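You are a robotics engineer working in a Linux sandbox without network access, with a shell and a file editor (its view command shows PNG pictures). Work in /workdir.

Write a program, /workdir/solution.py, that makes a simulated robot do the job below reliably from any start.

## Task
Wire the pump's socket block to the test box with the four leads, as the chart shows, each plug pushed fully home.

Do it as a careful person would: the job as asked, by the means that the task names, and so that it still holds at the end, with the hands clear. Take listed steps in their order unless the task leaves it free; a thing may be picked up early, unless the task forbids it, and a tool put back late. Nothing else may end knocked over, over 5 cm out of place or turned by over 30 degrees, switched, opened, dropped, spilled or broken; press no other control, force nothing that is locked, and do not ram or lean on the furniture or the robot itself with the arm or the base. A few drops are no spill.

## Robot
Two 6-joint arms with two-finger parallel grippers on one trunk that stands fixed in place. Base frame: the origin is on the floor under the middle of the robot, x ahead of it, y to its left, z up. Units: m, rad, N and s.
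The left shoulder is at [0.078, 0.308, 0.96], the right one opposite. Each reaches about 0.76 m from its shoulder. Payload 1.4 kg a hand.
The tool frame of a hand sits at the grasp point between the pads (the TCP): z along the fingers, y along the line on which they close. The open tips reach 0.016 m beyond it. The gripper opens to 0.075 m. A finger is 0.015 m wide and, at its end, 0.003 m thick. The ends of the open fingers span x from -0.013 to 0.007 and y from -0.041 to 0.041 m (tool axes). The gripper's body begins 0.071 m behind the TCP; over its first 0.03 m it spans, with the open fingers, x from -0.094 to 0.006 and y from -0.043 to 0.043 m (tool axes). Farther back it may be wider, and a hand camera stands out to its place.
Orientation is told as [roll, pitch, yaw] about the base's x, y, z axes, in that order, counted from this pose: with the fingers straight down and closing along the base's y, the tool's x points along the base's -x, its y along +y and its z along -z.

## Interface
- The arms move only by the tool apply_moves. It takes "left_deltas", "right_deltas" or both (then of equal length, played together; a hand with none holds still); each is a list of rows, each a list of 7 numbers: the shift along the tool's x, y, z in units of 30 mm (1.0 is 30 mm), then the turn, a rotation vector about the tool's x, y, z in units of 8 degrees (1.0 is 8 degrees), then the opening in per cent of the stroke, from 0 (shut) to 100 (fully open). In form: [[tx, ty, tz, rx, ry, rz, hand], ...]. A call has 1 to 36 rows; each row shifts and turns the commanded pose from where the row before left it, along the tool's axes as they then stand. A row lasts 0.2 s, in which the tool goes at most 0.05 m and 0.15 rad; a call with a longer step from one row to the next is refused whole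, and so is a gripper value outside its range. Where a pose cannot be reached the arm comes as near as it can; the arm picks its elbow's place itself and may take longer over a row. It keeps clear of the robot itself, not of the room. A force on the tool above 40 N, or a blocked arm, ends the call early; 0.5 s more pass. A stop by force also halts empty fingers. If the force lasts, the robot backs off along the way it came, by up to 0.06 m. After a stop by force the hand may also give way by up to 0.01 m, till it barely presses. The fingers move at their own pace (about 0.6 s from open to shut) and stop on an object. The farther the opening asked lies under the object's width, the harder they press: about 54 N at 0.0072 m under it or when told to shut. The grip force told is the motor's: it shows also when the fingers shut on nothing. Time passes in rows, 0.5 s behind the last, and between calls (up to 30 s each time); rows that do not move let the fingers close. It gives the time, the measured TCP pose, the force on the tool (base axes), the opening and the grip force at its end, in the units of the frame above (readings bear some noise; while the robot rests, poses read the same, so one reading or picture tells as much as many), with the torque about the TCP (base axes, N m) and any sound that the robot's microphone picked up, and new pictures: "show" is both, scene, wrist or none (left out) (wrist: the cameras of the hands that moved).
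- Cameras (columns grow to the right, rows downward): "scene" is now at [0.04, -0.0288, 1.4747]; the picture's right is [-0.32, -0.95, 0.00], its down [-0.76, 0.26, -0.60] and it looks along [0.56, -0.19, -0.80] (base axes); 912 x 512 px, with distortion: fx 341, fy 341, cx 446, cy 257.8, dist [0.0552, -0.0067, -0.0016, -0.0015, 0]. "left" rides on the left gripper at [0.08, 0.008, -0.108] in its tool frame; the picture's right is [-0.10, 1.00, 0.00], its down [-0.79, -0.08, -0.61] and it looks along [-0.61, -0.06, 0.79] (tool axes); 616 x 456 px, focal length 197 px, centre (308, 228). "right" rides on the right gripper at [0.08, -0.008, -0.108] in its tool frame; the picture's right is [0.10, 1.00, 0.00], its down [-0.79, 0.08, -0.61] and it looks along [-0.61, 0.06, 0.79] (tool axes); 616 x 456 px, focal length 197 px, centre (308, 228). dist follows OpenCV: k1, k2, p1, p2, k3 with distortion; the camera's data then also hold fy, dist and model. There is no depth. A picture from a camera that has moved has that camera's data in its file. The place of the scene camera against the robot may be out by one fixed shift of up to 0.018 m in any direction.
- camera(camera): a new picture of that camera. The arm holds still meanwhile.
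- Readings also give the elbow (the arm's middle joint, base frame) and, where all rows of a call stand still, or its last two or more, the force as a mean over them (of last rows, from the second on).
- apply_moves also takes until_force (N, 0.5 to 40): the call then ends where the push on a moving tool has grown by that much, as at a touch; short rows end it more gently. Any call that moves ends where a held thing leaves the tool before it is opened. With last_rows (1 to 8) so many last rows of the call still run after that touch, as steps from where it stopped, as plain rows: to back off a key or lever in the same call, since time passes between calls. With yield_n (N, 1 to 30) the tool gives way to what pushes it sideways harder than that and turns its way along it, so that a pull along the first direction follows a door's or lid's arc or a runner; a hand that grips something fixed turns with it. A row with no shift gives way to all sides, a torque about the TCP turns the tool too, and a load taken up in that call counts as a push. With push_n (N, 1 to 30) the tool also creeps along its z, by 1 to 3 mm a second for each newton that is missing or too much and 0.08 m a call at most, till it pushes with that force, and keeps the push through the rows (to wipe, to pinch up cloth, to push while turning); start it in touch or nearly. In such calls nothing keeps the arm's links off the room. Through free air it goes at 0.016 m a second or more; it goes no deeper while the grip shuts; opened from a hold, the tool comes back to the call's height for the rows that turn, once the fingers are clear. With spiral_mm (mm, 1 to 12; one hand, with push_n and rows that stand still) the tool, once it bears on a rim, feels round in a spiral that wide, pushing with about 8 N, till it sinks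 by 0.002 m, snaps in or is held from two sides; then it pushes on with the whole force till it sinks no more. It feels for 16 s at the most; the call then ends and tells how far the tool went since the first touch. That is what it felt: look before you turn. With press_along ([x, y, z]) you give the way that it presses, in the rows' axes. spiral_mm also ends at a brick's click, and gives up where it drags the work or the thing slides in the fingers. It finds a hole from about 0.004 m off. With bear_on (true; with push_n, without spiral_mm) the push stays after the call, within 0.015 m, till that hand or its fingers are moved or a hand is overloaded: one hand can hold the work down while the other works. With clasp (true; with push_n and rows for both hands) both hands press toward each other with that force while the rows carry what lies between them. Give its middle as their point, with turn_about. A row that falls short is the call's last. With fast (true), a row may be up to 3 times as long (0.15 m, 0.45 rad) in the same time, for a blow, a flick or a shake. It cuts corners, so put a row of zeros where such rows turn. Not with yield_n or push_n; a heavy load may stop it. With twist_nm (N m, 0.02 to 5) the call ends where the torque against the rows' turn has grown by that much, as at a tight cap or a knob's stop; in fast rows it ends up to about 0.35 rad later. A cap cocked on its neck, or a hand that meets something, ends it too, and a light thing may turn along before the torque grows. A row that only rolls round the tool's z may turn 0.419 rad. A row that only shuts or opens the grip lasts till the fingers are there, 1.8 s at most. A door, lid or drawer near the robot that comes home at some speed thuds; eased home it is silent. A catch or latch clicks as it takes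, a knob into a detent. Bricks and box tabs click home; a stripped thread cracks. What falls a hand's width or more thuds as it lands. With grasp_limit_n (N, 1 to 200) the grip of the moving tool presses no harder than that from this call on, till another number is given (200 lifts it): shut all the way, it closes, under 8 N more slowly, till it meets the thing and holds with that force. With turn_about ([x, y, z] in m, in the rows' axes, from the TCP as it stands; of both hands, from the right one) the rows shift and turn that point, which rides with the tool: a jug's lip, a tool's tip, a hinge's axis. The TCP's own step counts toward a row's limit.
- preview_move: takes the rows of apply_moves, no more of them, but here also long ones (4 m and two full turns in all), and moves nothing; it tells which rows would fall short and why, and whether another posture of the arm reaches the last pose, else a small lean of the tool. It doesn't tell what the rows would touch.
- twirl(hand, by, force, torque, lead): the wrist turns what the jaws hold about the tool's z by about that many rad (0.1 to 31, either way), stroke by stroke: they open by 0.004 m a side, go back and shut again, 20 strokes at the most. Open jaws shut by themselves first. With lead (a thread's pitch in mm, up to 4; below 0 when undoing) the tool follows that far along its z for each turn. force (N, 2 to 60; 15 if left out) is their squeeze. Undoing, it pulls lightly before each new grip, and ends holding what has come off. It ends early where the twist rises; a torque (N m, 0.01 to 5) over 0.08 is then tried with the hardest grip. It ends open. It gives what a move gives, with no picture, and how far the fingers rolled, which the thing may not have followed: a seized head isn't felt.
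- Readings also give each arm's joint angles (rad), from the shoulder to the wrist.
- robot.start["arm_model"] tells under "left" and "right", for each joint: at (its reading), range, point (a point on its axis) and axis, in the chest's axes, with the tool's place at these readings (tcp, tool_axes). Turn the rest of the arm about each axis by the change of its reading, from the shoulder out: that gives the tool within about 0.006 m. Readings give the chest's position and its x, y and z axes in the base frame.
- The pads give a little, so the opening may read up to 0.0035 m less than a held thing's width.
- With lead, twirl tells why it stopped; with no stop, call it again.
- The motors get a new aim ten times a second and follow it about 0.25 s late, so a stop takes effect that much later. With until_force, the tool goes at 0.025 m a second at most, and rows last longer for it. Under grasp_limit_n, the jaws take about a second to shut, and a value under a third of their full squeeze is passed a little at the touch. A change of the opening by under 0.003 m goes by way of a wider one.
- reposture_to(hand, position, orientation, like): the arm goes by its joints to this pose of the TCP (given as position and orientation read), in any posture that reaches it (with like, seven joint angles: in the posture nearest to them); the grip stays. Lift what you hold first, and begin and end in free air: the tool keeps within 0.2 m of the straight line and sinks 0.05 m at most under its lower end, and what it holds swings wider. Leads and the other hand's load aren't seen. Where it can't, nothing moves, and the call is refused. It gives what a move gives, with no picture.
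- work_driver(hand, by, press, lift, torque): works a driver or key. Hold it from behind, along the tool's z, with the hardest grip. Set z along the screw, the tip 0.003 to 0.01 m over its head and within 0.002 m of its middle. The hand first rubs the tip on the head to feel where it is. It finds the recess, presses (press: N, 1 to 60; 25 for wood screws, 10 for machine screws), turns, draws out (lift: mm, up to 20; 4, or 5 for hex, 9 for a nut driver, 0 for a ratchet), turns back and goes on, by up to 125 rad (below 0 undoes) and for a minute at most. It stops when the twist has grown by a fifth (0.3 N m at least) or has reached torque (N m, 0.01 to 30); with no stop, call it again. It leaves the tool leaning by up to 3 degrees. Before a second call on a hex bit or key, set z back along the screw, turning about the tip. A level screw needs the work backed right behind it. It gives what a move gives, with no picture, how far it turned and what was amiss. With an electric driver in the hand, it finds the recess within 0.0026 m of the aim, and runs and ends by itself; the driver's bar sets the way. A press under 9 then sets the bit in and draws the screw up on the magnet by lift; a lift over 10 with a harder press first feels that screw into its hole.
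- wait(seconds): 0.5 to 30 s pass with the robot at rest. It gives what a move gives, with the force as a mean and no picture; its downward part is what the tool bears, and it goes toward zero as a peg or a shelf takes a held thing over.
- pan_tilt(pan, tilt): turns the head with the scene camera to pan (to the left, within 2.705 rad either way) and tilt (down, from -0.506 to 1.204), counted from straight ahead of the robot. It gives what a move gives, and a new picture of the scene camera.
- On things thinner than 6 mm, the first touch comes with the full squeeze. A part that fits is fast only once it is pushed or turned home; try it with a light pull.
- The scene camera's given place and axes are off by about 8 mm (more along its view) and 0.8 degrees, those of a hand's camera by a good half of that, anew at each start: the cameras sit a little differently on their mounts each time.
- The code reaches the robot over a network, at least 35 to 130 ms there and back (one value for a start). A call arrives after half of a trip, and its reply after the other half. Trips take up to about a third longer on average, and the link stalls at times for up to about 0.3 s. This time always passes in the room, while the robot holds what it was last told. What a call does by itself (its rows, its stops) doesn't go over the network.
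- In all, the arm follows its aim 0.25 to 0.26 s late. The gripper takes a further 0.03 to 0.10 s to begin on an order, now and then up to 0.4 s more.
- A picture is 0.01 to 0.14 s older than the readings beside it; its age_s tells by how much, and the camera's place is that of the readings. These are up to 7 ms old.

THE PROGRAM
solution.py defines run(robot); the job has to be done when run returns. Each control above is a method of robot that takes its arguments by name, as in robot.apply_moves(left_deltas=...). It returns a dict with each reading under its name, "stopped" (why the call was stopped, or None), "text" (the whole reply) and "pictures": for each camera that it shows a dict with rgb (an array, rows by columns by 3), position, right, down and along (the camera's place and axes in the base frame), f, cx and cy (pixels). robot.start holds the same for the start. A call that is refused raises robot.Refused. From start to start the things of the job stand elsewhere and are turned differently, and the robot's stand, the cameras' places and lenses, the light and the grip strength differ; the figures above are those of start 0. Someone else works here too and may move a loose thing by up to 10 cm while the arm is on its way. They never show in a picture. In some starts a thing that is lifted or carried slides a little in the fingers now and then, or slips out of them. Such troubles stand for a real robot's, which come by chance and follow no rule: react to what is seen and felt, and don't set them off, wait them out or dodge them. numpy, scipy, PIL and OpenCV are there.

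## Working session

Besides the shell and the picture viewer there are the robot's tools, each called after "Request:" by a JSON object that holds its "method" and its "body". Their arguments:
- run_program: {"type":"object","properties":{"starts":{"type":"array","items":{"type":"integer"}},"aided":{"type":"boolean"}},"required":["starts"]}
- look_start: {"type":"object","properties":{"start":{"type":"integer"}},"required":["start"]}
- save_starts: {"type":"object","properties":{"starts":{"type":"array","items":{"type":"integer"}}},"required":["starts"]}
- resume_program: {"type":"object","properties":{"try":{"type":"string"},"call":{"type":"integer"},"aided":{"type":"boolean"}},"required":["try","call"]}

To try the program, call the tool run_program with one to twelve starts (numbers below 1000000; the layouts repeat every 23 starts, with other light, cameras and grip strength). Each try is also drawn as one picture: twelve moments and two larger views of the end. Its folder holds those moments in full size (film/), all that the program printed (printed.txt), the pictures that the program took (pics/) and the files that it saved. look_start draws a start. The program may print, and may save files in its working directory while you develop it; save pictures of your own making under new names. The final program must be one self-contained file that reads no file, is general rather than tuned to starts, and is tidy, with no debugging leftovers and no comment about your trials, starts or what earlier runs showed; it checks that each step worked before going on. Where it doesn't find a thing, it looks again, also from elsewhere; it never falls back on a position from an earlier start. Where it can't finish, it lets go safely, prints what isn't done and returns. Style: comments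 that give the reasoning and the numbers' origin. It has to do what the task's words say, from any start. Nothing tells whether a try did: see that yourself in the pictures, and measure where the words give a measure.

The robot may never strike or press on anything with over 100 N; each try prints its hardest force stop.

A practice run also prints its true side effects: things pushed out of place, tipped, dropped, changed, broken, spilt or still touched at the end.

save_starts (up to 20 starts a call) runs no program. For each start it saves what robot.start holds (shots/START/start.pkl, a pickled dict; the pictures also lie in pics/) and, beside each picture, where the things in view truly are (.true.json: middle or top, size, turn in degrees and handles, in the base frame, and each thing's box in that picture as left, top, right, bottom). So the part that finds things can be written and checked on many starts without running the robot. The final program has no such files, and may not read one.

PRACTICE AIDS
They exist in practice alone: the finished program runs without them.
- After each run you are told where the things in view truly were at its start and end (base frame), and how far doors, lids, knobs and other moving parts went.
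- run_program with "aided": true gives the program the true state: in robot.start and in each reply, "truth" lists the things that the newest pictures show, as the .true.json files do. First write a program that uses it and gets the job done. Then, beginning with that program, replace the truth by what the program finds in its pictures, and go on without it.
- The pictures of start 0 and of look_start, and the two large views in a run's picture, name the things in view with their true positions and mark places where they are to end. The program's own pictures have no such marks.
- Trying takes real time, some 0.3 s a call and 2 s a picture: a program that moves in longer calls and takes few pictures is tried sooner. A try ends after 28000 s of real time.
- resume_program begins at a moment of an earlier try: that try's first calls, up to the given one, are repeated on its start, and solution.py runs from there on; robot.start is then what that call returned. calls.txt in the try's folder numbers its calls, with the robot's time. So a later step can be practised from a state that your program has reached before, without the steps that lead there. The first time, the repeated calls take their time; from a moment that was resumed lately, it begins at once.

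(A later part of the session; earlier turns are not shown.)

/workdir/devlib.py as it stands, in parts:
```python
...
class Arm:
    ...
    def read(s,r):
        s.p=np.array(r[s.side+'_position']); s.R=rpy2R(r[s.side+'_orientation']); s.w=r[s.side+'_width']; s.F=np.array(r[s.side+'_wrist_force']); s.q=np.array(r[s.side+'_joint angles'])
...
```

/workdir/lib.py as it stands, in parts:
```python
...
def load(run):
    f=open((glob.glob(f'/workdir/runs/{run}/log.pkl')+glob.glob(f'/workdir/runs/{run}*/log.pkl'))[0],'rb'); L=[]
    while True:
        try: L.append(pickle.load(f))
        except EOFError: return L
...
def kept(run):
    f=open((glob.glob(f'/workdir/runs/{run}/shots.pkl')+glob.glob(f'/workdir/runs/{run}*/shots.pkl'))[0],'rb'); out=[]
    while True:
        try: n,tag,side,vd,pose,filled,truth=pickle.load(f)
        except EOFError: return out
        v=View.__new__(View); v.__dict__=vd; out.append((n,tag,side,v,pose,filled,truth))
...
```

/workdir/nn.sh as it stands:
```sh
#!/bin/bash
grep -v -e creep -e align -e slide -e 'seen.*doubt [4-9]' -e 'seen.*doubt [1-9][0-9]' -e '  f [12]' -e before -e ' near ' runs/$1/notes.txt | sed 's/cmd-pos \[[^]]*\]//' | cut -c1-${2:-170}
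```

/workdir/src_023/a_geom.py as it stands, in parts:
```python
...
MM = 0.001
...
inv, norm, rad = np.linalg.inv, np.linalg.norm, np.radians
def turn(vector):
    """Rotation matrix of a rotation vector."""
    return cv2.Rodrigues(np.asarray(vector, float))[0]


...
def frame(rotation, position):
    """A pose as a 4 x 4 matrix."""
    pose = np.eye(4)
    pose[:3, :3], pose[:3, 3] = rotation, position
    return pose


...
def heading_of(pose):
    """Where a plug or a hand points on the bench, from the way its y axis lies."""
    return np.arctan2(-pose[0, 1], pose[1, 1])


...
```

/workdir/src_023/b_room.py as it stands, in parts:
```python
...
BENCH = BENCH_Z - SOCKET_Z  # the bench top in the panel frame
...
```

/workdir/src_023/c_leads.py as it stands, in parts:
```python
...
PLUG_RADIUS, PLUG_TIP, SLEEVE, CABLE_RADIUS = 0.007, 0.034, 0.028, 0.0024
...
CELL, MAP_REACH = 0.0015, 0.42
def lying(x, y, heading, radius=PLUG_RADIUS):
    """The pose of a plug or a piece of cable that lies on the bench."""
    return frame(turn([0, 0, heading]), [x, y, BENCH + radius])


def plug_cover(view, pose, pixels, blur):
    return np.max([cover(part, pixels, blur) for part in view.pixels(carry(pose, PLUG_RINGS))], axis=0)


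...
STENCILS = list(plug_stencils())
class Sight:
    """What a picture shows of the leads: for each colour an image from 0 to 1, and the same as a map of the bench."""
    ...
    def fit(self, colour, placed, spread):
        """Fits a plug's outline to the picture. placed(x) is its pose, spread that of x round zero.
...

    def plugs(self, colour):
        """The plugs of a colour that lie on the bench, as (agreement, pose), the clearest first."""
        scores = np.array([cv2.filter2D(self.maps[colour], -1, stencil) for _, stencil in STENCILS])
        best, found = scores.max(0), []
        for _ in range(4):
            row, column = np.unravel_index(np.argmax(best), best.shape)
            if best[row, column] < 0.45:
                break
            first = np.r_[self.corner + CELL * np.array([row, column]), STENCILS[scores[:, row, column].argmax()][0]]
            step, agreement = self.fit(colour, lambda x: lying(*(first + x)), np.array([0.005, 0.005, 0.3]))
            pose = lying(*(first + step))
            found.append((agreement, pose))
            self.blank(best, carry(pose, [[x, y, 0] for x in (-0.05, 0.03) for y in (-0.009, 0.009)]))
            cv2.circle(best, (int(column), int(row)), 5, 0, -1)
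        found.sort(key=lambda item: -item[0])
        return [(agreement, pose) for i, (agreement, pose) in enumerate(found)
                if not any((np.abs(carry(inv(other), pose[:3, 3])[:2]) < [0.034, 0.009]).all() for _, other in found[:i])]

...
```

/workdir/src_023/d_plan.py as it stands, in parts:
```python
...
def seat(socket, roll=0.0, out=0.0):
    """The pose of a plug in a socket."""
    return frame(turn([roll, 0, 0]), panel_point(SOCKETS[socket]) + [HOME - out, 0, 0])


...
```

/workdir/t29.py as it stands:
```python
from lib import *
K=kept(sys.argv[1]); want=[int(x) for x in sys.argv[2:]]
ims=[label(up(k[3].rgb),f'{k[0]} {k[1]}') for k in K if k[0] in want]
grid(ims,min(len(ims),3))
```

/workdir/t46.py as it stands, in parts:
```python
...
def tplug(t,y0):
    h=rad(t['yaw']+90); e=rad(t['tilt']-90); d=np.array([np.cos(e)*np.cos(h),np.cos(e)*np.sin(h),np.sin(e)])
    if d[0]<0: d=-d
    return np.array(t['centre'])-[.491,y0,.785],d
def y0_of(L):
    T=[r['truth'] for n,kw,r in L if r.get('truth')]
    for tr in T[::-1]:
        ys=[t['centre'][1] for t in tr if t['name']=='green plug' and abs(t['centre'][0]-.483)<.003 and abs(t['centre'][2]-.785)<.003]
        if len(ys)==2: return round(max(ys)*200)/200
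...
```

```bash
cd /workdir; ./nn.sh 023_start21 150 | grep -v -e ' down pos' -e 'touch' -e '8 N' -e covering -e orders -e ' seen ' -e 'snap' -e seated -e ' drag [0-9]' -e '^[0-9]* view' -e 'carried True' | cut -c1-150 | awk '!/ truth \(/ || /hover/ || /    truth/' | head -230
```

```text
0 match 0.75
31 right n 8 [ 23.4 -16.5   0.6   1.4 -13.2   5.7  -4.8  -8.1   6.2 -46.1  -1.8  -7.8  -7.9   9.4   6.8] [-3.4  2.1  1.5 -0.6  0.2  0.5]
63 left n 6 [ 45.    0.3  -3.4   0.1 -20.9 -15.8  -7.5  -2.1   9.4  70.  -17.2 -15.5   3.6  11.2   4.2] [-9.8 -0.1  1.9  0.5  0.2  0.3]
66 == green EARTH
69    truth (227,134,-38 h-15 t90) (213,82,-38 h-15 t90)
69   do drag -3.18 left ['(7,109,-43 h92)', '(7,106,-25 h-88)', '(-95,148,-25 h-88)']
72    profile [ 0.   0.   0.   0.   0.   0.   0.   0.2  2.1  7.7 10.   9.8  7.7  3.4  0.2  0.   0.   0.   0. ]
79    pinched pos [  4.9 106.7 -25.6]   F [0.8 0.6 5.7] w 0.0017 sq 49.8
86    dragged pos [-91.1 150.  -17. ]   F [0.2 0.  2.5] w 0.0018 sq 50.0
89 == green EARTH
92    truth (139,143,-38 h-14 t90) (108,90,-38 h-21 t90)
92   do fit_plug 0.00 left ['(105,86,-38 h-22)', '(95,89,-26 h-22)']
95    hover (105,87,-38 h-22) 0.78 truth (139,143,-38 h-14 t90) (108,90,-38 h-21 t90)
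99    shut pos [ 94.3  91.5 -27. ]   F [-1.1 -0.1  4.3] w 0.0125 sq 50.0
109    in hand [ 0.9 -4.9  1.7] 0.59 ahead 1.7 true (-44.0,-1.8,7.0 t91) rel (7.5,-0.2,1.4)
123       ! ['stopped in row 5 (left hand): the arm was blocked; the commanded pose is now the measured one']
127       ! ['stopped in row 11 (left hand): the arm was blocked; the commanded pose is now the measured one']
129    pressed [13.6  0.2 -2.7] True
132 == green PE
136    truth (138,139,-39 h-12 t90) (-16,0,0 h-1 t90)
136   do fit_plug 0.00 left ['(136,140,-38 h-11)', '(126,142,-26 h-11)']
139    hover (136,136,-38 h-11) 0.75 truth (138,139,-39 h-12 t90) (-16,0,0 h-1 t90)
143    shut pos [129.  138.  -26.7]   F [-1.3  0.9  3.4] w 0.0117 sq 49.7
154    in hand [ 0.3 -4.7  2.8] 0.71 ahead -2.5 true (-48.0,-296.5,6.0 t89) rel (1.0,0.1,0.8)
174    pressed [13.6  0.4 -3.9] True
177 == yellow 12 uF
183    truth (127,-457,-38 h21 t90) (146,-508,-38 h21 t90)
183   do drag -0.82 right ['(-47,-576,-43 h-19)', '(-45,-577,-25 h-19)', '(-183,-634,-25 h-19)']
186    profile [0.  0.  0.  0.  0.  0.  0.4 3.5 8.1 9.8 9.9 9.  4.4 0.6 0.  0.  0.  0.  0. ]
190    pinched pos [ -46.6 -579.2  -25.6]   F [-1.1 -0.8  5.8] w 0.0019 sq 50.1
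199    dragged pos [-186.4 -630.4  -18.3]   F [1.  0.9 2.3] w 0.0015 sq 50.3
202 == yellow 12 uF
205    truth (11,-512,-38 h26 t90) (9,-566,-38 h18 t90)
205   do fit_plug 0.00 right ['(8,-508,-38 h28)', '(-1,-513,-26 h28)']
208    hover (9,-509,-38 h27) 0.85 truth (11,-512,-38 h26 t90) (9,-566,-38 h18 t90)
212    shut pos [  -0.5 -514.3  -27.2]   F [-0.5 -0.7  5.1] w 0.0123 sq 50.2
222    in hand [-1.2 -1.3 -7.4] 0.85 ahead 0.2 true (-48.0,-373.8,7.0 t89) rel (2.5,0.2,1.3)
223   EMULATED DROP row 2 of 4 ['send', 'move', 'insert', 'fit_plug', 'wire', '<genexpr>'] (-45,-375,15 h0)
226    LOST
229 == yellow 12 uF
233    truth (-26,-368,-38 h40 t90) (9,-565,-38 h9 t90)
233   do drag -0.63 right ['(-100,-415,-43 h29)', '(-98,-413,-25 h29)', '(-147,-364,-25 h-5)']
236    profile [ 0.   0.   0.   0.   0.   0.   0.   4.6  9.7 10.   9.6  7.4  2.   0.   0.   0.   0.   0.   0. ]
240    pinched pos [ -98.1 -416.3  -25.7]   F [-2.6 -1.4  8.2] w 0.0018 sq 49.8
247    dragged pos [-151.3 -366.3  -21.1]   F [-0.1 -1.1  2.3] w 0.0018 sq 49.5
250 == yellow 12 uF
253    truth (-63,-360,-39 h4 t90) (9,-560,-38 h-9 t90)
253   do fit_plug 0.00 right ['(-64,-361,-38 h5)', '(-74,-362,-26 h5)']
256    hover (-64,-360,-38 h5) 0.86 truth (-63,-360,-39 h4 t90) (9,-560,-38 h-9 t90)
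261    shut pos [ -77.7 -360.7  -26.8]   F [-4.6 -1.1  8.9] w 0.012 sq 50.0
269    in hand [-0.2 -1.9 -5.7] 0.82 ahead 3.5 true (-50.0,-376.0,6.0 t90) rel (5.0,-0.7,1.1)
280       ! ['stopped in row 5 (right hand): the arm was blocked; the commanded pose is now the measured one']
282       ! ['stopped in row 11 (right hand): the arm was blocked; the commanded pose is now the measured one']
286       ! ['stopped in row 11 (right hand): the arm was blocked; the commanded pose is now the measured one']
288    pressed [13.1 -0.1  1. ] True
291 == yellow Z
295    truth (-16,-375,0 h1 t90) (8,-561,-38 h-14 t90)
295   do fit_plug 0.00 right ['(7,-561,-38 h-15)', '(-3,-558,-26 h-15)']
298    hover (8,-560,-38 h-15) 0.86 truth (8,-561,-38 h-14 t90)
302    shut pos [   1.1 -558.5  -26.5]   F [-1.3 -1.3  3.7] w 0.0117 sq 49.8
313    in hand [-1.4 -1.6 -4.5] 0.84 ahead -3.6 true (-48.0,-134.8,6.0 t89) rel (-1.3,-0.1,1.1)
331    pressed [13.6  0.1  0.4] True
334 == blue V
340    truth (76,240,-38 h16 t90) (90,189,-38 h16 t90)
340   do fit_plug 0.00 left ['(76,238,-38 h16)', '(66,235,-26 h16)']
343    hover (77,240,-38 h16) 0.84 truth (76,240,-38 h16 t90) (90,189,-38 h16 t90)
350    shut pos [ 63.5 237.9 -26.7]   F [-3.7 -0.6  6.2] w 0.0124 sq 50.2
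360    in hand [-0.2  0.1 -5.7] 0.80 ahead 3.9 true (-51.0,-92.8,6.0 t91) rel (4.3,-0.4,1.1)
379    pressed [13.6  0.1  1.6] True
382 == blue N
386    truth (-16,-90,0 h-1 t90) (110,174,-39 h-156 t90)
386   do fit_plug 0.00 left ['(95,167,-38 h25)', '(86,162,-26 h25)']
389    hover (97,168,-38 h25) 0.84 truth (-16,-90,0 h-1 t90) (110,174,-39 h-156 t90)
395    shut pos [ 87.5 164.3 -26.1]   F [-1.1 -0.8  4.5] w 0.0114 sq 50.0
406    in hand [-2.7 -1.  -3.4] 0.80 ahead -0.3 true (-36.0,-260.0,6.0 t90) rel (15.9,-0.9,-0.0)
426    pressed [13.8  0.5  0.6] True
429 == red L
435    truth (75,-634,-38 h33 t90) (105,-679,-38 h33 t90)
435   do fit_plug 0.00 right ['(105,-673,-38 h31)', '(97,-678,-26 h31)']
438    hover (105,-675,-38 h33) 0.88 truth (75,-634,-38 h33 t90) (105,-679,-38 h33 t90)
442    shut pos [  98.2 -679.7  -28.2]   F [-5.2  4.   3.4] w 0.0126 sq 50.3
453    in hand [-2.2  0.5 -5.5] 0.82 ahead -2.0 true (-50.0,-212.8,8.0 t89) rel (-0.8,0.1,1.7)
454   EMULATED DROP row 0 of 2 ['send', 'move', 'settle', 'insert', 'fit_plug', 'wire'] (-43,-212,16 h0)
459    LOST
462 == red L
465    truth (65,-588,-39 h-50 t90) (-46,-210,-29 h41 t55)
468    truth (65,-588,-39 h-50 t90) (-46,-210,-29 h41 t55)
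471    truth (65,-588,-39 h-50 t90) (-46,-210,-29 h41 t55)
471   do drag -0.24 right ['(30,-551,-43 h-51)', '(28,-548,-25 h-51)', '(-42,-548,-25 h-16)']
474    profile [ 0.   0.   0.   0.   0.   0.   0.   0.6  5.6  9.8 10.  10.   6.9  0.8  0.   0.   0.   0.   0. ]
478    pinched pos [  28.6 -544.9  -25.9]   F [0.4 0.  4.1] w 0.0017 sq 50.2
487    dragged pos [ -43.1 -548.2  -23.7]   F [ 0.4 -0.3  2.5] w 0.0017 sq 50.3
490 == red L
493    truth (9,-568,-39 h-17 t90) (-46,-210,-30 h49 t57)
493   do drag -0.83 right ['(-67,-524,-43 h-59)', '(-66,-526,-25 h-59)', '(-103,-511,-25 h-25)']
496    profile [ 0.   0.   0.   0.   0.   0.   0.   0.   1.3  6.1  9.5 10.   9.4  4.8  0.6  0.   0.   0.   0. ]
500    pinched pos [ -65.3 -524.4  -26.1]   F [-3.6 -0.3  6.8] w 0.0019 sq 49.8
507    dragged pos [-103.6 -508.9  -25.7]   F [-0.3 -0.4  3.1] w 0.0019 sq 49.9
510 == red L
513    truth (-26,-555,-39 h-24 t90) (-46,-210,-30 h49 t56)
513   do drag -0.87 right ['(-72,-534,-43 h-24)', '(-70,-535,-25 h-24)', '(-110,-535,-25 h0)']
516    profile [ 0.   0.   0.   0.   0.   0.   1.4  6.9 10.  10.   9.9  6.   0.6  0.   0.   0.   0.   0.   0. ]
520    pinched pos [ -70.8 -538.7  -25.8]   F [-2.1 -0.3  7.8] w 0.0011 sq 49.6
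526    dragged pos [-112.8 -534.8  -21.2]   F [0.3 0.7 1.6] w 0.0011 sq 49.8
529 == red L
532    truth (-67,-545,-38 h-3 t90) (-46,-210,-29 h45 t55)
535    truth (-67,-545,-38 h-3 t90) (-46,-210,-29 h45 t55)
535   do drag -0.45 right ['(-96,-437,-43 h-145)', '(-95,-435,-25 h35)', '(-95,-675,-25 h35)']
538    profile [ 0.   0.   0.   0.   0.   0.   1.6  7.   9.8 10.   9.7  5.2  0.4  0.   0.   0.   0.   0.   0. ]
542    pinched pos [ -92.4 -436.2  -25.9]   F [-0.7 -0.4  6.1] w 0.0022 sq 49.8
555    dragged pos [ -95.3 -672.4  -22.5]   F [0.7 1.  2.1] w 0.0022 sq 50.0
558 == red L
561    truth (-58,-650,-38 h82 t90) (-90,-387,-36 h80 t76)
561   do drag -2.04 right ['(-112,-675,-43 h-121)', '(-111,-673,-25 h59)', '(-161,-723,-25 h59)']
564    profile [ 0.   0.   0.   0.   0.   0.   0.   0.2  4.1  9.1 10.  10.   7.4  1.3  0.   0.   0.   0.   0. ]
568    pinched pos [-107.5 -675.7  -26.4]   F [-0.4  0.5  5.1] w 0.002 sq 49.5
574    dragged pos [-163.5 -723.4  -24. ]   F [-0.3  1.   1.5] w 0.0019 sq 50.7
577 == red L
580    truth (-85,-703,-38 h61 t90) (-115,-432,-38 h78 t89)
580   do fit_plug 0.00 right ['(-89,-698,-38 h63)', '(-94,-707,-26 h63)']
583    hover (-89,-698,-38 h63) 0.86 truth (-85,-703,-38 h61 t90) (-115,-432,-38 h78 t89)
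587    shut pos [ -94.5 -704.2  -27.4]   F [-1.6  2.9  5.1] w 0.0122 sq 50.1
597    in hand [-5.1  1.  -6.7] 0.85 ahead -2.2 true (-45.0,-211.0,10.0 t89) rel (-0.1,-0.5,1.5)
614    pressed [10.6  0.4  4.2] True
617 == red U
621    truth (-16,-215,0 h1 t89) (-131,-411,-37 h49 t85)
621   do fit_plug 0.00 left ['(-128,-396,-38 h-125)', '(-126,-386,-26 h-85)']
627    hover (-130,-401,-38 h-133) 0.87 truth (-16,-215,0 h1 t89) (-131,-411,-37 h49 t85)
627 == red U
633    truth (-16,-215,0 h1 t89) (-131,-411,-37 h49 t85)
636    truth (-16,-215,0 h1 t89) (-131,-411,-37 h49 t85)
639    truth (-16,-215,0 h1 t89) (-131,-411,-37 h49 t85)
642    truth (-16,-215,0 h1 t89) (-131,-411,-37 h49 t85)
642   do fit_plug 0.00 left ['(-126,-395,-38 h-125)', '(-125,-385,-26 h-85)']
648    hover (-129,-401,-38 h-131) 0.79 truth (-16,-215,0 h1 t89) (-131,-411,-37 h49 t85)
648 == red U
654    truth (-16,-215,0 h1 t89) (-131,-411,-37 h49 t85)
657    truth (-16,-215,0 h1 t89) (-131,-411,-37 h49 t85)
660    truth (-16,-215,0 h1 t89) (-131,-411,-37 h49 t85)
663    truth (-16,-215,0 h1 t89) (-131,-411,-37 h49 t85)
663   do fit_plug 1.11 left ['(-128,-394,-38 h-125)', '(-126,-385,-26 h-85)']
669    hover (-128,-401,-38 h-129) 0.84 truth (-16,-215,0 h1 t89) (-131,-411,-37 h49 t85)
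669 == red U
675    truth (-16,-215,0 h1 t89) (-131,-411,-37 h49 t85)
678    truth (-16,-215,0 h1 t89) (-131,-411,-37 h49 t85)
681    truth (-16,-215,0 h1 t89) (-131,-411,-37 h49 t85)
681   do fit_plug 2.68 left ['(-127,-398,-38 h-127)', '(-125,-389,-26 h-87)']
687    hover (-129,-401,-38 h-134) 0.86 truth (-16,-215,0 h1 t89) (-131,-411,-37 h49 t85)
687 == red U
693    truth (-16,-215,0 h1 t89) (-131,-411,-37 h49 t85)
696    truth (-16,-215,0 h1 t89) (-131,-411,-37 h49 t85)
699    truth (-16,-215,0 h1 t89) (-131,-411,-37 h49 t85)
702    truth (-16,-215,0 h1 t89) (-131,-411,-37 h49 t85)
702   do fit_plug 4.14 left ['(-127,-394,-38 h-125)', '(-125,-385,-26 h-85)']
708    hover (-128,-401,-38 h-129) 0.83 truth (-16,-215,0 h1 t89) (-131,-411,-37 h49 t85)
708 == red U
714    truth (-16,-215,0 h1 t89) (-131,-411,-37 h49 t85)
717    truth (-16,-215,0 h1 t89) (-131,-411,-37 h49 t85)
720    truth (-16,-215,0 h1 t89) (-131,-411,-37 h49 t85)
723    truth (-16,-215,0 h1 t89) (-131,-411,-37 h49 t85)
728    truth (-16,-215,0 h1 t89) (-131,-411,-37 h49 t85)
731    truth (-16,-215,0 h1 t89) (-131,-411,-37 h49 t85)
731   do fit_plug 5.66 left ['(-127,-395,-38 h-125)', '(-125,-385,-26 h-85)']
735    hover (-129,-401,-38 h-131) 0.83 truth (-16,-215,0 h1 t89) (-131,-411,-37 h49 t85)
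735 == red U
741    truth (-16,-215,0 h1 t89) (-131,-411,-37 h49 t85)
744    truth (-16,-215,0 h1 t89) (-131,-411,-37 h49 t85)
747    truth (-16,-215,0 h1 t89) (-131,-411,-37 h49 t85)
750    truth (-16,-215,0 h1 t89) (-131,-411,-37 h49 t85)
755    truth (-16,-215,0 h1 t89) (-131,-411,-37 h49 t85)
758    truth (-16,-215,0 h1 t89) (-131,-411,-37 h49 t85)
761    truth (-16,-215,0 h1 t89) (-131,-411,-37 h49 t85)
764    truth (-16,-215,0 h1 t89) (-131,-411,-37 h49 t85)
764   do fit_plug 7.16 left ['(-127,-395,-38 h-125)', '(-125,-386,-26 h-85)']
768    hover (-128,-401,-38 h-131) 0.85 truth (-16,-215,0 h1 t89) (-131,-411,-37 h49 t85)
768 == red U
774    truth (-16,-215,0 h1 t89) (-131,-411,-37 h49 t85)
777    truth (-16,-215,0 h1 t89) (-131,-411,-37 h49 t85)
780    truth (-16,-215,0 h1 t89) (-131,-411,-37 h49 t85)
783    truth (-16,-215,0 h1 t89) (-131,-411,-37 h49 t85)
788    truth (-16,-215,0 h1 t89) (-131,-411,-37 h49 t85)
791    truth (-16,-215,0 h1 t89) (-131,-411,-37 h49 t85)
794    truth (-16,-215,0 h1 t89) (-131,-411,-37 h49 t85)
797    truth (-16,-215,0 h1 t89) (-131,-411,-37 h49 t85)
800    truth (-16,-215,0 h1 t89) (-131,-411,-37 h49 t85)
803    truth (-16,-215,0 h1 t89) (-131,-411,-37 h49 t85)
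803   do fit_plug 8.60 left ['(-128,-393,-38 h-125)', '(-126,-384,-26 h-85)']
807    hover (-128,-400,-38 h-127) 0.81 truth (-16,-215,0 h1 t89) (-131,-411,-37 h49 t85)
807 == red U
813    truth (-16,-215,0 h1 t89) (-131,-411,-37 h49 t85)
816    truth (-16,-215,0 h1 t89) (-131,-411,-37 h49 t85)
819    truth (-16,-215,0 h1 t89) (-131,-411,-37 h49 t85)
822    truth (-16,-215,0 h1 t89) (-131,-411,-37 h49 t85)
827    truth (-16,-215,0 h1 t89) (-131,-411,-37 h49 t85)
830    truth (-16,-215,0 h1 t89) (-131,-411,-37 h49 t85)
833    truth (-16,-215,0 h1 t89) (-131,-411,-37 h49 t85)
836    truth (-16,-215,0 h1 t89) (-131,-411,-37 h49 t85)
839    truth (-16,-215,0 h1 t89) (-131,-411,-37 h49 t85)
842    truth (-16,-215,0 h1 t89) (-131,-411,-37 h49 t85)
842   do fit_plug 10.12 left ['(-127,-393,-38 h-125)', '(-126,-384,-26 h-85)']
846    hover (-127,-400,-38 h-130) 0.86 truth (-16,-215,0 h1 t89) (-131,-411,-37 h49 t85)
846 == red U
852    truth (-16,-215,0 h1 t89) (-131,-411,-37 h49 t85)
855    truth (-16,-215,0 h1 t89) (-131,-411,-37 h49 t85)
858    truth (-16,-215,0 h1 t89) (-131,-411,-37 h49 t85)
861    truth (-16,-215,0 h1 t89) (-131,-411,-37 h49 t85)
866    truth (-16,-215,0 h1 t89) (-131,-411,-37 h49 t85)
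869    truth (-16,-215,0 h1 t89) (-131,-411,-37 h49 t85)
872    truth (-16,-215,0 h1 t89) (-131,-411,-37 h49 t85)
875    truth (-16,-215,0 h1 t89) (-131,-411,-37 h49 t85)
878    truth (-16,-215,0 h1 t89) (-131,-411,-37 h49 t85)
881    truth (-16,-215,0 h1 t89) (-131,-411,-37 h49 t85)
881   do fit_plug 11.66 left ['(-127,-394,-38 h-125)', '(-125,-385,-26 h-85)']
885    hover (-127,-399,-38 h-131) 0.86 truth (-16,-215,0 h1 t89) (-131,-411,-37 h49 t85)
896 == red U
901    truth (-16,-215,0 h1 t89) (-131,-411,-37 h49 t85)
904    truth (-16,-215,0 h1 t89) (-131,-411,-37 h49 t85)
907    truth (-16,-215,0 h1 t89) (-131,-411,-37 h49 t85)
910    truth (-16,-215,0 h1 t89) (-131,-411,-37 h49 t85)
915    truth (-16,-215,0 h1 t89) (-131,-411,-37 h49 t85)
918    truth (-16,-215,0 h1 t89) (-131,-411,-37 h49 t85)
921    truth (-16,-215,0 h1 t89) (-131,-411,-37 h49 t85)
924    truth (-16,-215,0 h1 t89) (-131,-411,-37 h49 t85)
927    truth (-16,-215,0 h1 t89) (-131,-411,-37 h49 t85)
930    truth (-16,-215,0 h1 t89) (-131,-411,-37 h49 t85)
930   do fit_plug 13.12 left ['(-128,-395,-38 h-125)', '(-126,-386,-26 h-85)']
934    hover (-127,-400,-38 h-131) 0.87 truth (-16,-215,0 h1 t89) (-131,-411,-37 h49 t85)
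934 == red U
940    truth (-16,-215,0 h1 t89) (-131,-411,-37 h49 t85)
943    truth (-16,-215,0 h1 t89) (-131,-411,-37 h49 t85)
```

```bash
cd /workdir; ./nn.sh 023_start21 170 | awk '$1>1100' | grep -v -e ' down pos' -e 'touch' -e '8 N' -e covering -e 'snap' -e seated -e 'carried True' -e '^[0-9]* view' -e ' seen ' -e 'orders' -e '    truth' | tail -32; echo; ./nn.sh 023_start13 170 | awk '$1>355' | grep -v -e ' down pos' -e 'touch' -e '8 N' -e covering -e 'snap' -e seated -e 'carried True' -e '^[0-9]* view' -e ' seen ' -e 'orders' -e profile -e ' drag [0-9]' -e pinched -e '==' | uniq -f1 | cut -c1-140| head -120
```

```text
1125   do fit_plug 20.63 left ['(-128,-394,-38 h-125)', '(-126,-385,-26 h-85)']
1129    hover (-126,-400,-38 h-129) 0.86 truth (-16,-215,0 h1 t89) (-131,-411,-37 h49 t85)
1129 == red U
1164   do fit_plug 22.15 left ['(-127,-394,-38 h-125)', '(-125,-385,-26 h-85)']
1168    hover (-126,-400,-38 h-131) 0.86 truth (-16,-215,0 h1 t89) (-131,-411,-37 h49 t85)
1168 == red U
1203   do fit_plug 23.63 left ['(-127,-394,-38 h-125)', '(-125,-385,-26 h-85)']
1207    hover (-126,-400,-38 h-130) 0.85 truth (-16,-215,0 h1 t89) (-131,-411,-37 h49 t85)
1207 == red U
1242   do fit_plug 25.08 left ['(-128,-393,-38 h-125)', '(-127,-384,-26 h-85)']
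1246    hover (-126,-400,-38 h-123) 0.77 truth (-16,-215,0 h1 t89) (-131,-411,-37 h49 t85)
1251    shut pos [-124.9 -390.2  -27. ]   F [-0.1  1.8  3.3] w 0.0123 sq 49.8
1260    in hand [-2.5  3.1 -5.5] 0.72 ahead -0.4 true (-21.1,-52.1,9.0 t89) rel (27.6,-2.9,0.5)
1278    in hand [-1.5  1.9 -3.5] 0.70 ahead -0.4 true (-35.1,-44.8,0.0 t89) rel (27.0,-2.2,1.1)
1296    in hand [-2.   0.8 -5. ] 0.67 ahead -0.4 true (-35.0,-42.5,6.0 t89) rel (27.6,-1.9,1.2)
1315       ! ['stopped in row 5 (left hand): the arm was blocked; the commanded pose is now the measured one']
1317       ! ['stopped in row 10 (left hand): the arm was blocked; the commanded pose is now the measured one']
1319       ! ['stopped in row 11 (left hand): the arm was blocked; the commanded pose is now the measured one']
1321       ! ['stopped in row 12 (left hand): the arm was blocked; the commanded pose is now the measured one']
1325    pressed [13.   1.3  3.1] True
1342 END 1342 (-16,-295,0 h0 t90) (-16,0,0 h0 t90) | (-16,-375,0 h0 t90) (-16,-135,0 h1 t90) | (-16,-90,0 h0 t90) (-0,-255,0 h-180 t91) | (-16,-215,0 h-1 t90) (-1,-45,0 h

357   EMULATED DROP row 19 of 24 ['send', 'travel', '<genexpr>', 'carry', 'fit_plug', 'wire'] (-88,93,53 h-0)
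359    LOST
367    truth (-16,-87,0 h0 t90) (-6,-128,38 h143 t101)
376   do fit_plug 2.44 left ['(-146,13,-38 h-16)', '(-155,17,-26 h-26)']
381    hover (-143,9,-38 h-22) 0.21 truth (-16,-87,0 h0 t90) (-6,-128,38 h143 t101)
384    truth (-16,-87,0 h0 t90) (-6,-128,38 h143 t101)
387   do drag -1.12 left ['(-148,-13,-43 h-22)', '(-146,-14,-25 h-22)', '(-74,162,-25 h-57)']
393    truth (-16,-87,0 h0 t90) (-6,-128,38 h143 t101)
396   do drag -0.13 left ['(-165,-5,-43 h-23)', '(-163,-6,-25 h-23)', '(-90,169,-25 h-58)']
415    dragged pos [-92.3 170.7 -22.2]   F [-0.1 -0.6  1.6] w 0.0 sq 41.5
421    truth (-16,-87,0 h0 t90) (-6,-130,37 h148 t104)
447    dragged pos [-101.1  106.9  -21.2]   F [ 0.  -0.8  3. ] w 0.0017 sq 53.9
453    truth (-16,-87,0 h0 t90) (-56,-95,-32 h104 t62)
460    dragged pos [-76.6 -50.6 -27. ]   F [-0.7  1.4  5.3] w 0.0052 sq 12.2
466    truth (-16,-87,0 h0 t90) (-62,-96,-30 h100 t58)
469   do drag -0.29 left ['(-64,45,-43 h-84)', '(-64,50,-26 h96)', '(-64,160,-26 h90)']
477    truth (-16,-87,0 h0 t90) (-62,-96,-30 h100 t58)
480   do drag -1.86 left ['(-111,31,-43 h-78)', '(-112,36,-26 h102)', '(-55,175,-26 h68)']
488    truth (-16,-87,0 h0 t90) (-62,-96,-30 h100 t58)
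512    truth (115,-642,-38 h28 t90) (141,-689,-38 h28 t90)
512   do drag -1.75 right ['(35,-675,-43 h15)', '(37,-674,-25 h15)', '(-133,-505,-25 h-19)']
534    dragged pos [-133.  -504.8  -24. ]   F [ 0.2 -1.6  1.6] w 0.0001 sq 46.7
540    truth (-53,-511,-38 h-11 t90) (138,-686,-38 h-7 t90)
540   do fit_plug 0.00 right ['(144,-688,-38 h-8)', '(134,-686,-26 h-8)']
543    hover (139,-686,-38 h-8) 0.90 truth (-53,-511,-38 h-11 t90) (138,-686,-38 h-7 t90)
547    shut pos [ 132.3 -685.3  -27.1]   F [-1.3  0.9  4.2] w 0.0119 sq 53.7
558    in hand [-1.2  0.4 -4.7] 0.89 ahead -3.3 true (-49.0,-209.3,7.0 t94) rel (-2.7,2.9,-0.1)
578    pressed [12.2  0.3  1.9] True
586    truth (-39,-493,-39 h-179 t90) (-16,-212,-1 h0 t91)
586   do fit_plug 0.00 right ['(-57,-493,-38 h-1)', '(-67,-493,-26 h-1)']
590    hover (-56,-493,-38 h-1) 0.85 truth (-39,-493,-39 h-179 t90) (-16,-212,-1 h0 t91)
594    shut pos [ -66.4 -492.7  -25.9]   F [-3.8  0.  10.5] w 0.0115 sq 53.9
603    in hand [-0.5 -0.6 -9.1] 0.83 ahead 0.6 true (-32.0,-41.6,9.0 t92) rel (18.8,2.4,1.4)
623    pressed [8.9 1.4 1.9] True
637    truth (-16,-87,0 h0 t90) (-63,-97,-31 h100 t59)
637   do drag -1.49 left ['(-84,33,-43 h-71)', '(-83,39,-26 h84)', '(-83,149,-26 h65)']
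652    dragged pos [-84.9 147.5 -23.4]   F [ 0.9 -1.6  2.3] w 0.002 sq 53.9
658    truth (-16,-87,0 h-1 t90) (-86,2,-33 h84 t65)
658   do drag -1.86 left ['(-83,57,-43 h-82)', '(-82,55,-25 h-82)', '(-147,82,-25 h-47)']
669    SNAG
670    dragged pos [-106.1   62.5  -21.1]   F [ 0.6 -2.9  1.2] w 0.0015 sq 55.0
676    truth (-16,-87,0 h-1 t90) (-73,3,-31 h109 t60)
676   do drag -1.04 left ['(-125,131,-43 h-76)', '(-125,129,-25 h-76)', '(-162,144,-25 h-42)']
690    SNAG
691    dragged pos [-151.   127.1  -19.7]   F [ 1.  -2.4  1.9] w 0.0001 sq 52.5
697    truth (-16,-87,0 h-2 t90) (-85,6,-33 h115 t66)
697   do drag -1.92 left ['(-109,80,-43 h-70)', '(-108,78,-25 h-70)', '(-178,78,-25 h-36)']
709    SNAG
710    dragged pos [-142.2   69.2  -18.5]   F [-0.3 -0.3  3.4] w 0.0009 sq 54.1
716    truth (-17,-87,0 h-1 t90) (-91,-6,-35 h116 t71)
716   do drag -0.68 left ['(-91,69,-43 h-63)', '(-90,67,-25 h-63)', '(-155,94,-25 h-28)']
727    SNAG
728    dragged pos [-113.2   67.8  -19.1]   F [ 0.2 -3.6  2.9] w 0.0026 sq 53.8
734    truth (-17,-87,0 h-2 t90) (-60,12,-35 h137 t69)
734   do drag -1.77 left ['(-125,89,-43 h-47)', '(-124,88,-25 h-47)', '(-97,152,-25 h-81)']
746    SNAG
747    dragged pos [-92.5 112.1 -18.7]   F [ 1.3 -2.6  2.5] w 0.0019 sq 53.9
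753    truth (-17,-87,0 h-1 t90) (-71,8,-35 h100 t70)
753   do drag -1.91 left ['(-81,85,-43 h-75)', '(-81,83,-25 h-75)', '(-96,120,-25 h-68)']
764    SNAG
766    dragged pos [-84.1  91.3 -18.9]   F [ 0.6 -3.4  2.1] w 0.0024 sq 53.5
772    truth (-17,-87,0 h-1 t90) (-54,11,-34 h112 t67)
772   do fit_plug 0.00 left ['(-63,22,-38 h-77)', '(-64,32,-26 h-87)']
775    hover (-64,16,-38 h-80) 0.41 truth (-17,-87,0 h-1 t90) (-54,11,-34 h112 t67)
779    truth (-17,-87,0 h-1 t90) (-54,11,-34 h112 t67)
812    SNAG
814    dragged pos [-88.9 136.5 -20.5]   F [ 0.8 -3.6  1.7] w 0.0016 sq 54.1
820    truth (-17,-87,0 h-1 t90) (-70,11,-35 h98 t70)
823   do drag -0.42 left ['(-94,102,-43 h-79)', '(-93,100,-25 h-79)', '(-93,140,-25 h-90)']
834       ! ['stopped in row 6 (left hand): the held thing left the tool; the commanded pose is now the measured one']
834    SNAG
835    dragged pos [-83.8 132.5 -20.3]   F [-1.   1.1  1.6] w 0.0 sq 41.5
841    truth (-17,-87,0 h-1 t90) (-77,9,-36 h98 t74)
841   do drag -1.85 left ['(-63,80,-43 h-79)', '(-62,77,-25 h-79)', '(-112,127,-25 h-45)']
852    SNAG
853    dragged pos [-78.4  84.2 -20.7]   F [ 0.8 -2.2  2. ] w 0.003 sq 54.1
859    truth (-17,-87,0 h-2 t90) (-48,15,-35 h115 t69)
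862   do fit_plug 1.50 left ['(-58,24,-38 h-75)', '(-60,34,-26 h-85)']
866    hover (-59,19,-38 h-76) 0.42 truth (-17,-87,0 h-2 t90) (-48,15,-35 h115 t69)
870    truth (-17,-87,0 h-2 t90) (-48,15,-35 h115 t69)
892    dragged pos [-76.1 165.1 -23.9]   F [ 0.2 -0.9  2. ] w 0.0 sq 40.9
898    truth (-17,-87,0 h-1 t90) (-71,18,-35 h84 t71)
898   do fit_plug 0.00 left ['(-73,26,-38 h-115)', '(-71,36,-26 h-95)']
902    hover (-71,28,-38 h-111) 0.71 truth (-17,-87,0 h-1 t90) (-71,18,-35 h84 t71)
906    shut pos [-70.8  35.1 -27.8]   F [-1.2  0.   3.9] w 0.0118 sq 53.7
916    in hand [ 1.5 -1.2 -4. ] 0.59 ahead -3.2 true (-20.2,-254.7,8.0 t84) rel (25.7,3.2,0.9)
933    in hand [  3.2  -1.6 -14.9] 0.59 ahead -3.2 true (-30.2,-244.7,11.0 t84) rel (25.1,3.4,1.5)
954       ! ['stopped in row 2 (left hand): the arm was blocked; the commanded pose is now the measured one']
956       ! ['stopped in row 9 (left hand): the arm was blocked; the commanded pose is now the measured one']
958    pressed [8.9 1.4 3.4] False
980    again 4.1 pos [ -23.1 -255.1    9.7]   F [-5.7 -2.6  2.7] w 0.0119 sq 53.9
995 END 995 (-16,3,0 h0 t91) (-0,-293,0 h179 t90) | (-16,-132,0 h-1 t90) (-16,-372,0 h0 t90) | (-17,-87,0 h0 t90) (-0,-252,0 h-178 t89) | (-
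```

```bash
cd /workdir; python3 t29.py 023_start13 367 453 488 658 676 772; cp v/a.png v/b.png; python3 t29.py 023_start8 378 384 398 459 485 
```

```text
(no output)
```

View /workdir/v/b.png

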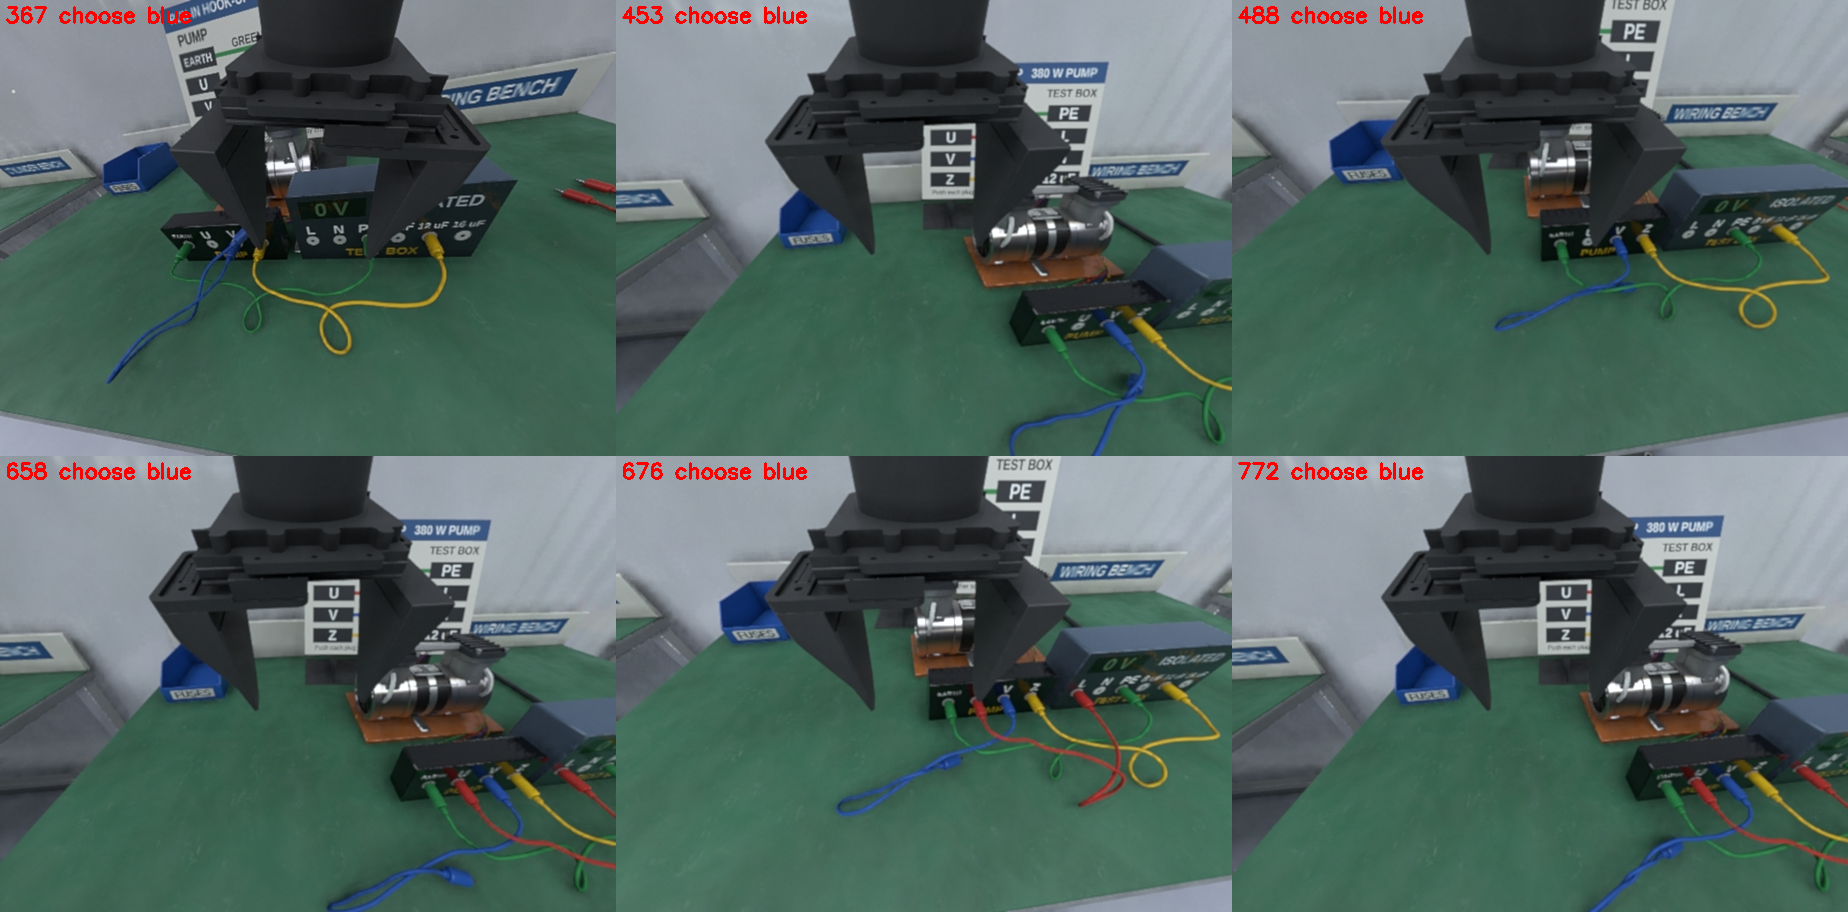

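```bash
cd /workdir; python3 - <<'E'
def sub(f,a,b):
    s=open(f).read(); assert s.count(a)==1,(f,a,s.count(a)); open(f,'w').write(s.replace(a,b))
P='src/d_plan.py'; J='src/e_job.py'; C='src/c_leads.py'
sub(C,'''def plug_cover(view''','''def propped(x, y, heading, pitch):
    """The pose of a plug whose cable holds its tail up, so that it rests on its barrel's front edge or on its pin."""
    height = max(radius * np.cos(pitch) + ahead * np.sin(pitch) for radius, ahead in ((PLUG_RADIUS, 0.018), (0.002, PLUG_TIP)))
    return frame(turn([0, 0, heading]) @ turn([0, pitch, 0]), [x, y, BENCH + height])


def plug_cover(view''')
sub(C,'''    def plugs(self, colour):''','''    def refit(self, colour, plug, pitch=0.0):
        """The agreement and the pose of a plug that appears about where this one does, if it has that pitch."""
        eye = self.view.pose[:3, 3]
        share = (propped(0, 0, 0, pitch)[2, 3] - eye[2]) / (plug[2, 3] - eye[2])
        first = np.r_[(eye + share * (plug[:3, 3] - eye))[:2], heading_of(plug)]
        step, agreement = self.fit(colour, lambda x: propped(*(first + x), pitch), np.array([0.005, 0.005, 0.25]))
        return agreement, propped(*(first + step), pitch)

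    def plugs(self, colour):''')
sub(C,'''            first = np.r_[self.corner + CELL * np.array([row, column]), STENCILS[scores[:, row, column].argmax()][0]]
            step, agreement = self.fit(colour, lambda x: lying(*(first + x)), np.array([0.005, 0.005, 0.3]))
            pose = lying(*(first + step))
''','''            heading = STENCILS[scores[:, row, column].argmax()][0]
            agreement, pose = self.refit(colour, lying(*(self.corner + CELL * np.array([row, column])), heading))
''')
E
cat > t53.py <<'E'
# offline: pitch hypotheses at hover
from lib import *
import re
from t46 import y0_of,tplug
for run in sys.argv[1:]:
    L=load(run); y0=y0_of(L); K=kept(run); N=open(f'runs/{run}/notes.txt').read().split('\n')
    for l in N:
        m=re.match(r"(\d+)\s+do fit_plug \S+ \w+ \['\((-?\d+),(-?\d+),-?\d+ h(-?\d+)",l)
        if not m: continue
        n=int(m[1]); plug=lying(int(m[2])*MM,int(m[3])*MM,rad(int(m[4])))
        hov=[k for k in K if k[0]>n][:1]
        if not hov or not hov[0][1].startswith('pick'): continue
        hov=hov[0]; c=hov[1].split()[1]
        pat='seen %s (%s,%s,'%(c,m[2],m[3]); ns=[int(x.split()[0]) for x in N if pat in x and int(x.split()[0])<=n]
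        far=[k for k in K if k[0]==ns[-1]][0]
        A,B=(Sight(k[3],[seat(s) for s in k[5]]) for k in (far,hov))
        T=[tplug(t,y0) for t in hov[6] if t['name']==c+' plug']; tc,td=min(T,key=lambda t:norm(t[0]-plug[:3,3]))
        tp_=abs(np.degrees(np.arcsin(td[2]))); out=[]
        for p in (0,15,25,35,45):
            a0,seen=A.refit(c,plug,rad(p)); a,pose=B.refit(c,seen,rad(p)); out.append((a0,a,norm(pose[:3,3]-seen[:3,3])*1000))
        out=np.array(out); print(run,n,c,'%.0f'%tp_,*['%.2f %.2f %.1f'%tuple(o) for o in out],flush=True)
E
(python3 t53.py 023_start8 023_start9 023_start13 023_start15 023_start20 023_start21 > v/p1.txt 2>&1 &  python3 t53.py 023_start22 023_start24 023_start26 023_start27 023_start28 023_start29 022_start12 022_start16 > v/p2.txt 2>&1; wait); cat v/p1.txt v/p2.txt | awk '$4>3 || NR%9==0'
```

```text
023_start8 378 blue 33 0.83 0.05 9.1 0.84 0.08 8.2 0.84 0.18 10.4 0.88 0.61 10.4 0.93 0.42 2.9
023_start8 517 red 0 0.84 0.84 1.8 0.84 0.90 1.3 0.76 0.82 3.9 0.63 0.82 4.4 0.51 0.77 8.5
023_start8 659 blue 14 0.83 0.78 1.1 0.86 0.87 1.9 0.89 0.93 4.7 0.84 0.81 8.3 0.67 0.61 9.0
023_start8 714 blue 23 0.58 0.34 1.7 0.58 0.37 2.7 0.58 0.36 3.1 0.57 0.37 3.3 0.56 0.32 1.7
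023_start8 829 blue 23 0.62 0.07 5.9 0.64 0.24 8.4 0.46 0.42 1.6 0.27 0.26 7.2 0.21 0.08 4.8
023_start8 850 blue 23 0.59 0.07 6.1 0.61 0.21 7.9 0.42 0.41 1.5 0.27 0.28 7.6 0.20 0.08 3.9
023_start8 894 blue 23 0.60 0.30 5.3 0.61 0.24 4.1 0.59 0.21 5.2 0.49 0.22 6.2 0.37 0.15 4.7
023_start8 934 blue 23 0.64 0.06 6.0 0.66 0.26 8.7 0.42 0.42 3.0 0.25 0.17 5.3 0.17 0.08 6.9
023_start9 436 blue 20 0.79 0.72 2.4 0.81 0.82 5.3 0.86 0.95 6.2 0.89 0.59 10.0 0.73 0.35 9.8
023_start9 461 blue 11 0.85 0.53 4.2 0.87 0.54 6.1 0.91 0.62 6.2 0.93 0.82 5.1 0.86 0.75 5.5
023_start9 476 blue 11 0.88 0.56 4.3 0.88 0.75 4.1 0.88 0.63 9.6 0.67 0.65 5.8 0.57 0.73 12.3
023_start9 518 blue 13 0.77 0.78 2.0 0.86 0.93 3.3 0.79 0.90 4.1 0.62 0.85 5.8 0.75 0.60 6.6
023_start13 255 yellow 0 0.84 0.87 1.5 0.85 0.95 3.9 0.86 0.91 5.9 0.83 0.73 8.3 0.74 0.43 8.2
023_start13 772 blue 23 0.76 0.40 6.3 0.74 0.58 6.3 0.75 0.80 0.5 0.73 0.77 7.0 0.67 0.62 10.1
023_start13 862 blue 21 0.80 0.42 6.0 0.78 0.76 1.9 0.76 0.80 3.5 0.74 0.76 6.9 0.69 0.58 8.9
023_start13 898 blue 19 0.84 0.70 2.7 0.85 0.81 3.7 0.88 0.92 5.4 0.90 0.63 8.9 0.80 0.35 8.7
023_start15 69 green 0 0.81 0.77 1.0 0.83 0.84 3.2 0.86 0.68 3.8 0.83 0.42 5.9 0.68 0.24 7.1
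023_start20 91 green 0 0.75 0.77 3.1 0.74 0.82 4.3 0.72 0.73 5.8 0.67 0.58 6.5 0.59 0.44 7.8
023_start20 559 red 0 0.85 0.85 1.3 0.87 0.94 1.8 0.90 0.90 4.1 0.85 0.78 6.7 0.70 0.43 7.8
023_start21 580 red 0 0.85 0.85 0.4 0.86 0.94 2.5 0.87 0.86 5.1 0.90 0.54 7.2 0.92 0.32 8.1
023_start21 621 red 5 0.86 0.87 5.3 0.82 0.83 4.5 0.81 0.42 6.0 0.80 0.10 3.9 0.76 0.01 1.5
023_start21 642 red 5 0.86 0.78 6.4 0.82 0.76 4.5 0.81 0.51 10.3 0.80 0.22 7.0 0.76 0.08 5.6
023_start21 663 red 5 0.86 0.84 7.0 0.82 0.92 2.3 0.81 0.54 5.1 0.80 0.20 5.4 0.75 0.07 4.5
023_start21 681 red 5 0.86 0.86 4.1 0.85 0.92 3.4 0.84 0.66 4.9 0.83 0.47 6.9 0.82 0.29 7.9
023_start21 702 red 5 0.86 0.83 6.9 0.82 0.91 2.7 0.81 0.52 5.1 0.80 0.20 5.7 0.75 0.07 4.6
023_start21 731 red 5 0.86 0.83 6.3 0.82 0.84 3.7 0.80 0.47 6.3 0.80 0.18 5.9 0.75 0.06 4.5
023_start21 764 red 5 0.86 0.85 5.9 0.82 0.90 3.7 0.81 0.46 5.3 0.80 0.15 4.7 0.75 0.03 2.7
023_start21 803 red 5 0.86 0.81 7.4 0.82 0.90 1.6 0.80 0.56 4.7 0.80 0.21 5.2 0.75 0.08 4.5
023_start21 842 red 5 0.86 0.85 6.5 0.82 0.93 3.2 0.80 0.50 5.5 0.79 0.17 5.1 0.76 0.04 3.4
023_start21 881 red 5 0.86 0.86 5.1 0.83 0.94 4.5 0.81 0.47 5.9 0.80 0.10 3.8 0.75 0.00 1.6
023_start21 930 red 5 0.86 0.86 5.5 0.82 0.94 4.4 0.80 0.47 6.0 0.80 0.10 3.9 0.74 0.01 1.6
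023_start21 969 red 5 0.86 0.86 6.1 0.83 0.96 4.3 0.81 0.51 6.2 0.80 0.12 4.5 0.75 0.01 2.0
023_start21 1008 red 5 0.87 0.85 6.7 0.82 0.94 3.1 0.81 0.53 5.5 0.80 0.15 4.4 0.75 0.03 2.4
023_start21 1047 red 5 0.86 0.82 7.1 0.82 0.95 3.5 0.81 0.56 5.9 0.81 0.15 4.5 0.77 0.02 2.1
023_start21 1086 red 5 0.86 0.86 5.9 0.82 0.96 4.1 0.81 0.49 5.8 0.80 0.12 4.3 0.73 0.02 2.4
023_start21 1125 red 5 0.86 0.86 6.1 0.83 0.95 3.6 0.80 0.54 5.8 0.80 0.14 4.7 0.75 0.03 2.9
023_start21 1164 red 5 0.86 0.86 5.5 0.82 0.95 4.0 0.80 0.48 5.6 0.80 0.11 4.0 0.76 0.01 1.7
023_start21 1203 red 5 0.86 0.85 6.1 0.82 0.95 3.7 0.80 0.51 5.7 0.80 0.14 4.5 0.75 0.02 2.4
023_start21 1242 red 5 0.86 0.77 7.3 0.81 0.94 2.9 0.80 0.60 5.6 0.79 0.17 4.7 0.75 0.04 3.1
023_start22 407 blue 0 0.87 0.83 3.0 0.89 0.91 0.5 0.90 0.80 3.5 0.86 0.49 6.8 0.66 0.31 8.1
023_start24 403 blue 0 0.85 0.80 2.4 0.87 0.88 0.5 0.80 0.79 4.0 0.65 0.79 5.5 0.55 0.71 8.6
023_start26 380 yellow 0 0.84 0.86 1.3 0.85 0.95 4.0 0.87 0.88 6.9 0.90 0.49 8.1 0.91 0.29 8.6
023_start27 372 blue 0 0.84 0.83 1.8 0.85 0.93 2.7 0.80 0.79 5.6 0.62 0.49 7.6 0.47 0.23 6.0
023_start28 200 yellow 0 0.82 0.84 1.2 0.81 0.89 0.8 0.75 0.83 3.4 0.64 0.75 4.6 0.54 0.78 7.2
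023_start29 211 yellow 0 0.86 0.87 1.5 0.87 0.93 5.5 0.87 0.90 6.0 0.81 0.79 9.6 0.71 0.50 9.2
022_start12 186 green 0 0.72 0.72 5.3 0.72 0.75 6.0 0.73 0.70 7.1 0.56 0.35 9.8 0.54 0.12 7.6
022_start12 253 blue 4 0.86 0.86 1.9 0.87 0.87 3.2 0.81 0.78 4.4 0.68 0.85 6.5 0.55 0.72 9.9
022_start12 735 red 4 0.88 0.82 3.5 0.88 0.86 1.8 0.87 0.82 3.6 0.89 0.90 8.4 0.91 0.47 9.1
022_start12 849 yellow 0 0.87 0.87 0.8 0.87 0.92 3.0 0.89 0.56 5.0 0.79 0.31 6.1 0.67 0.16 6.3
```

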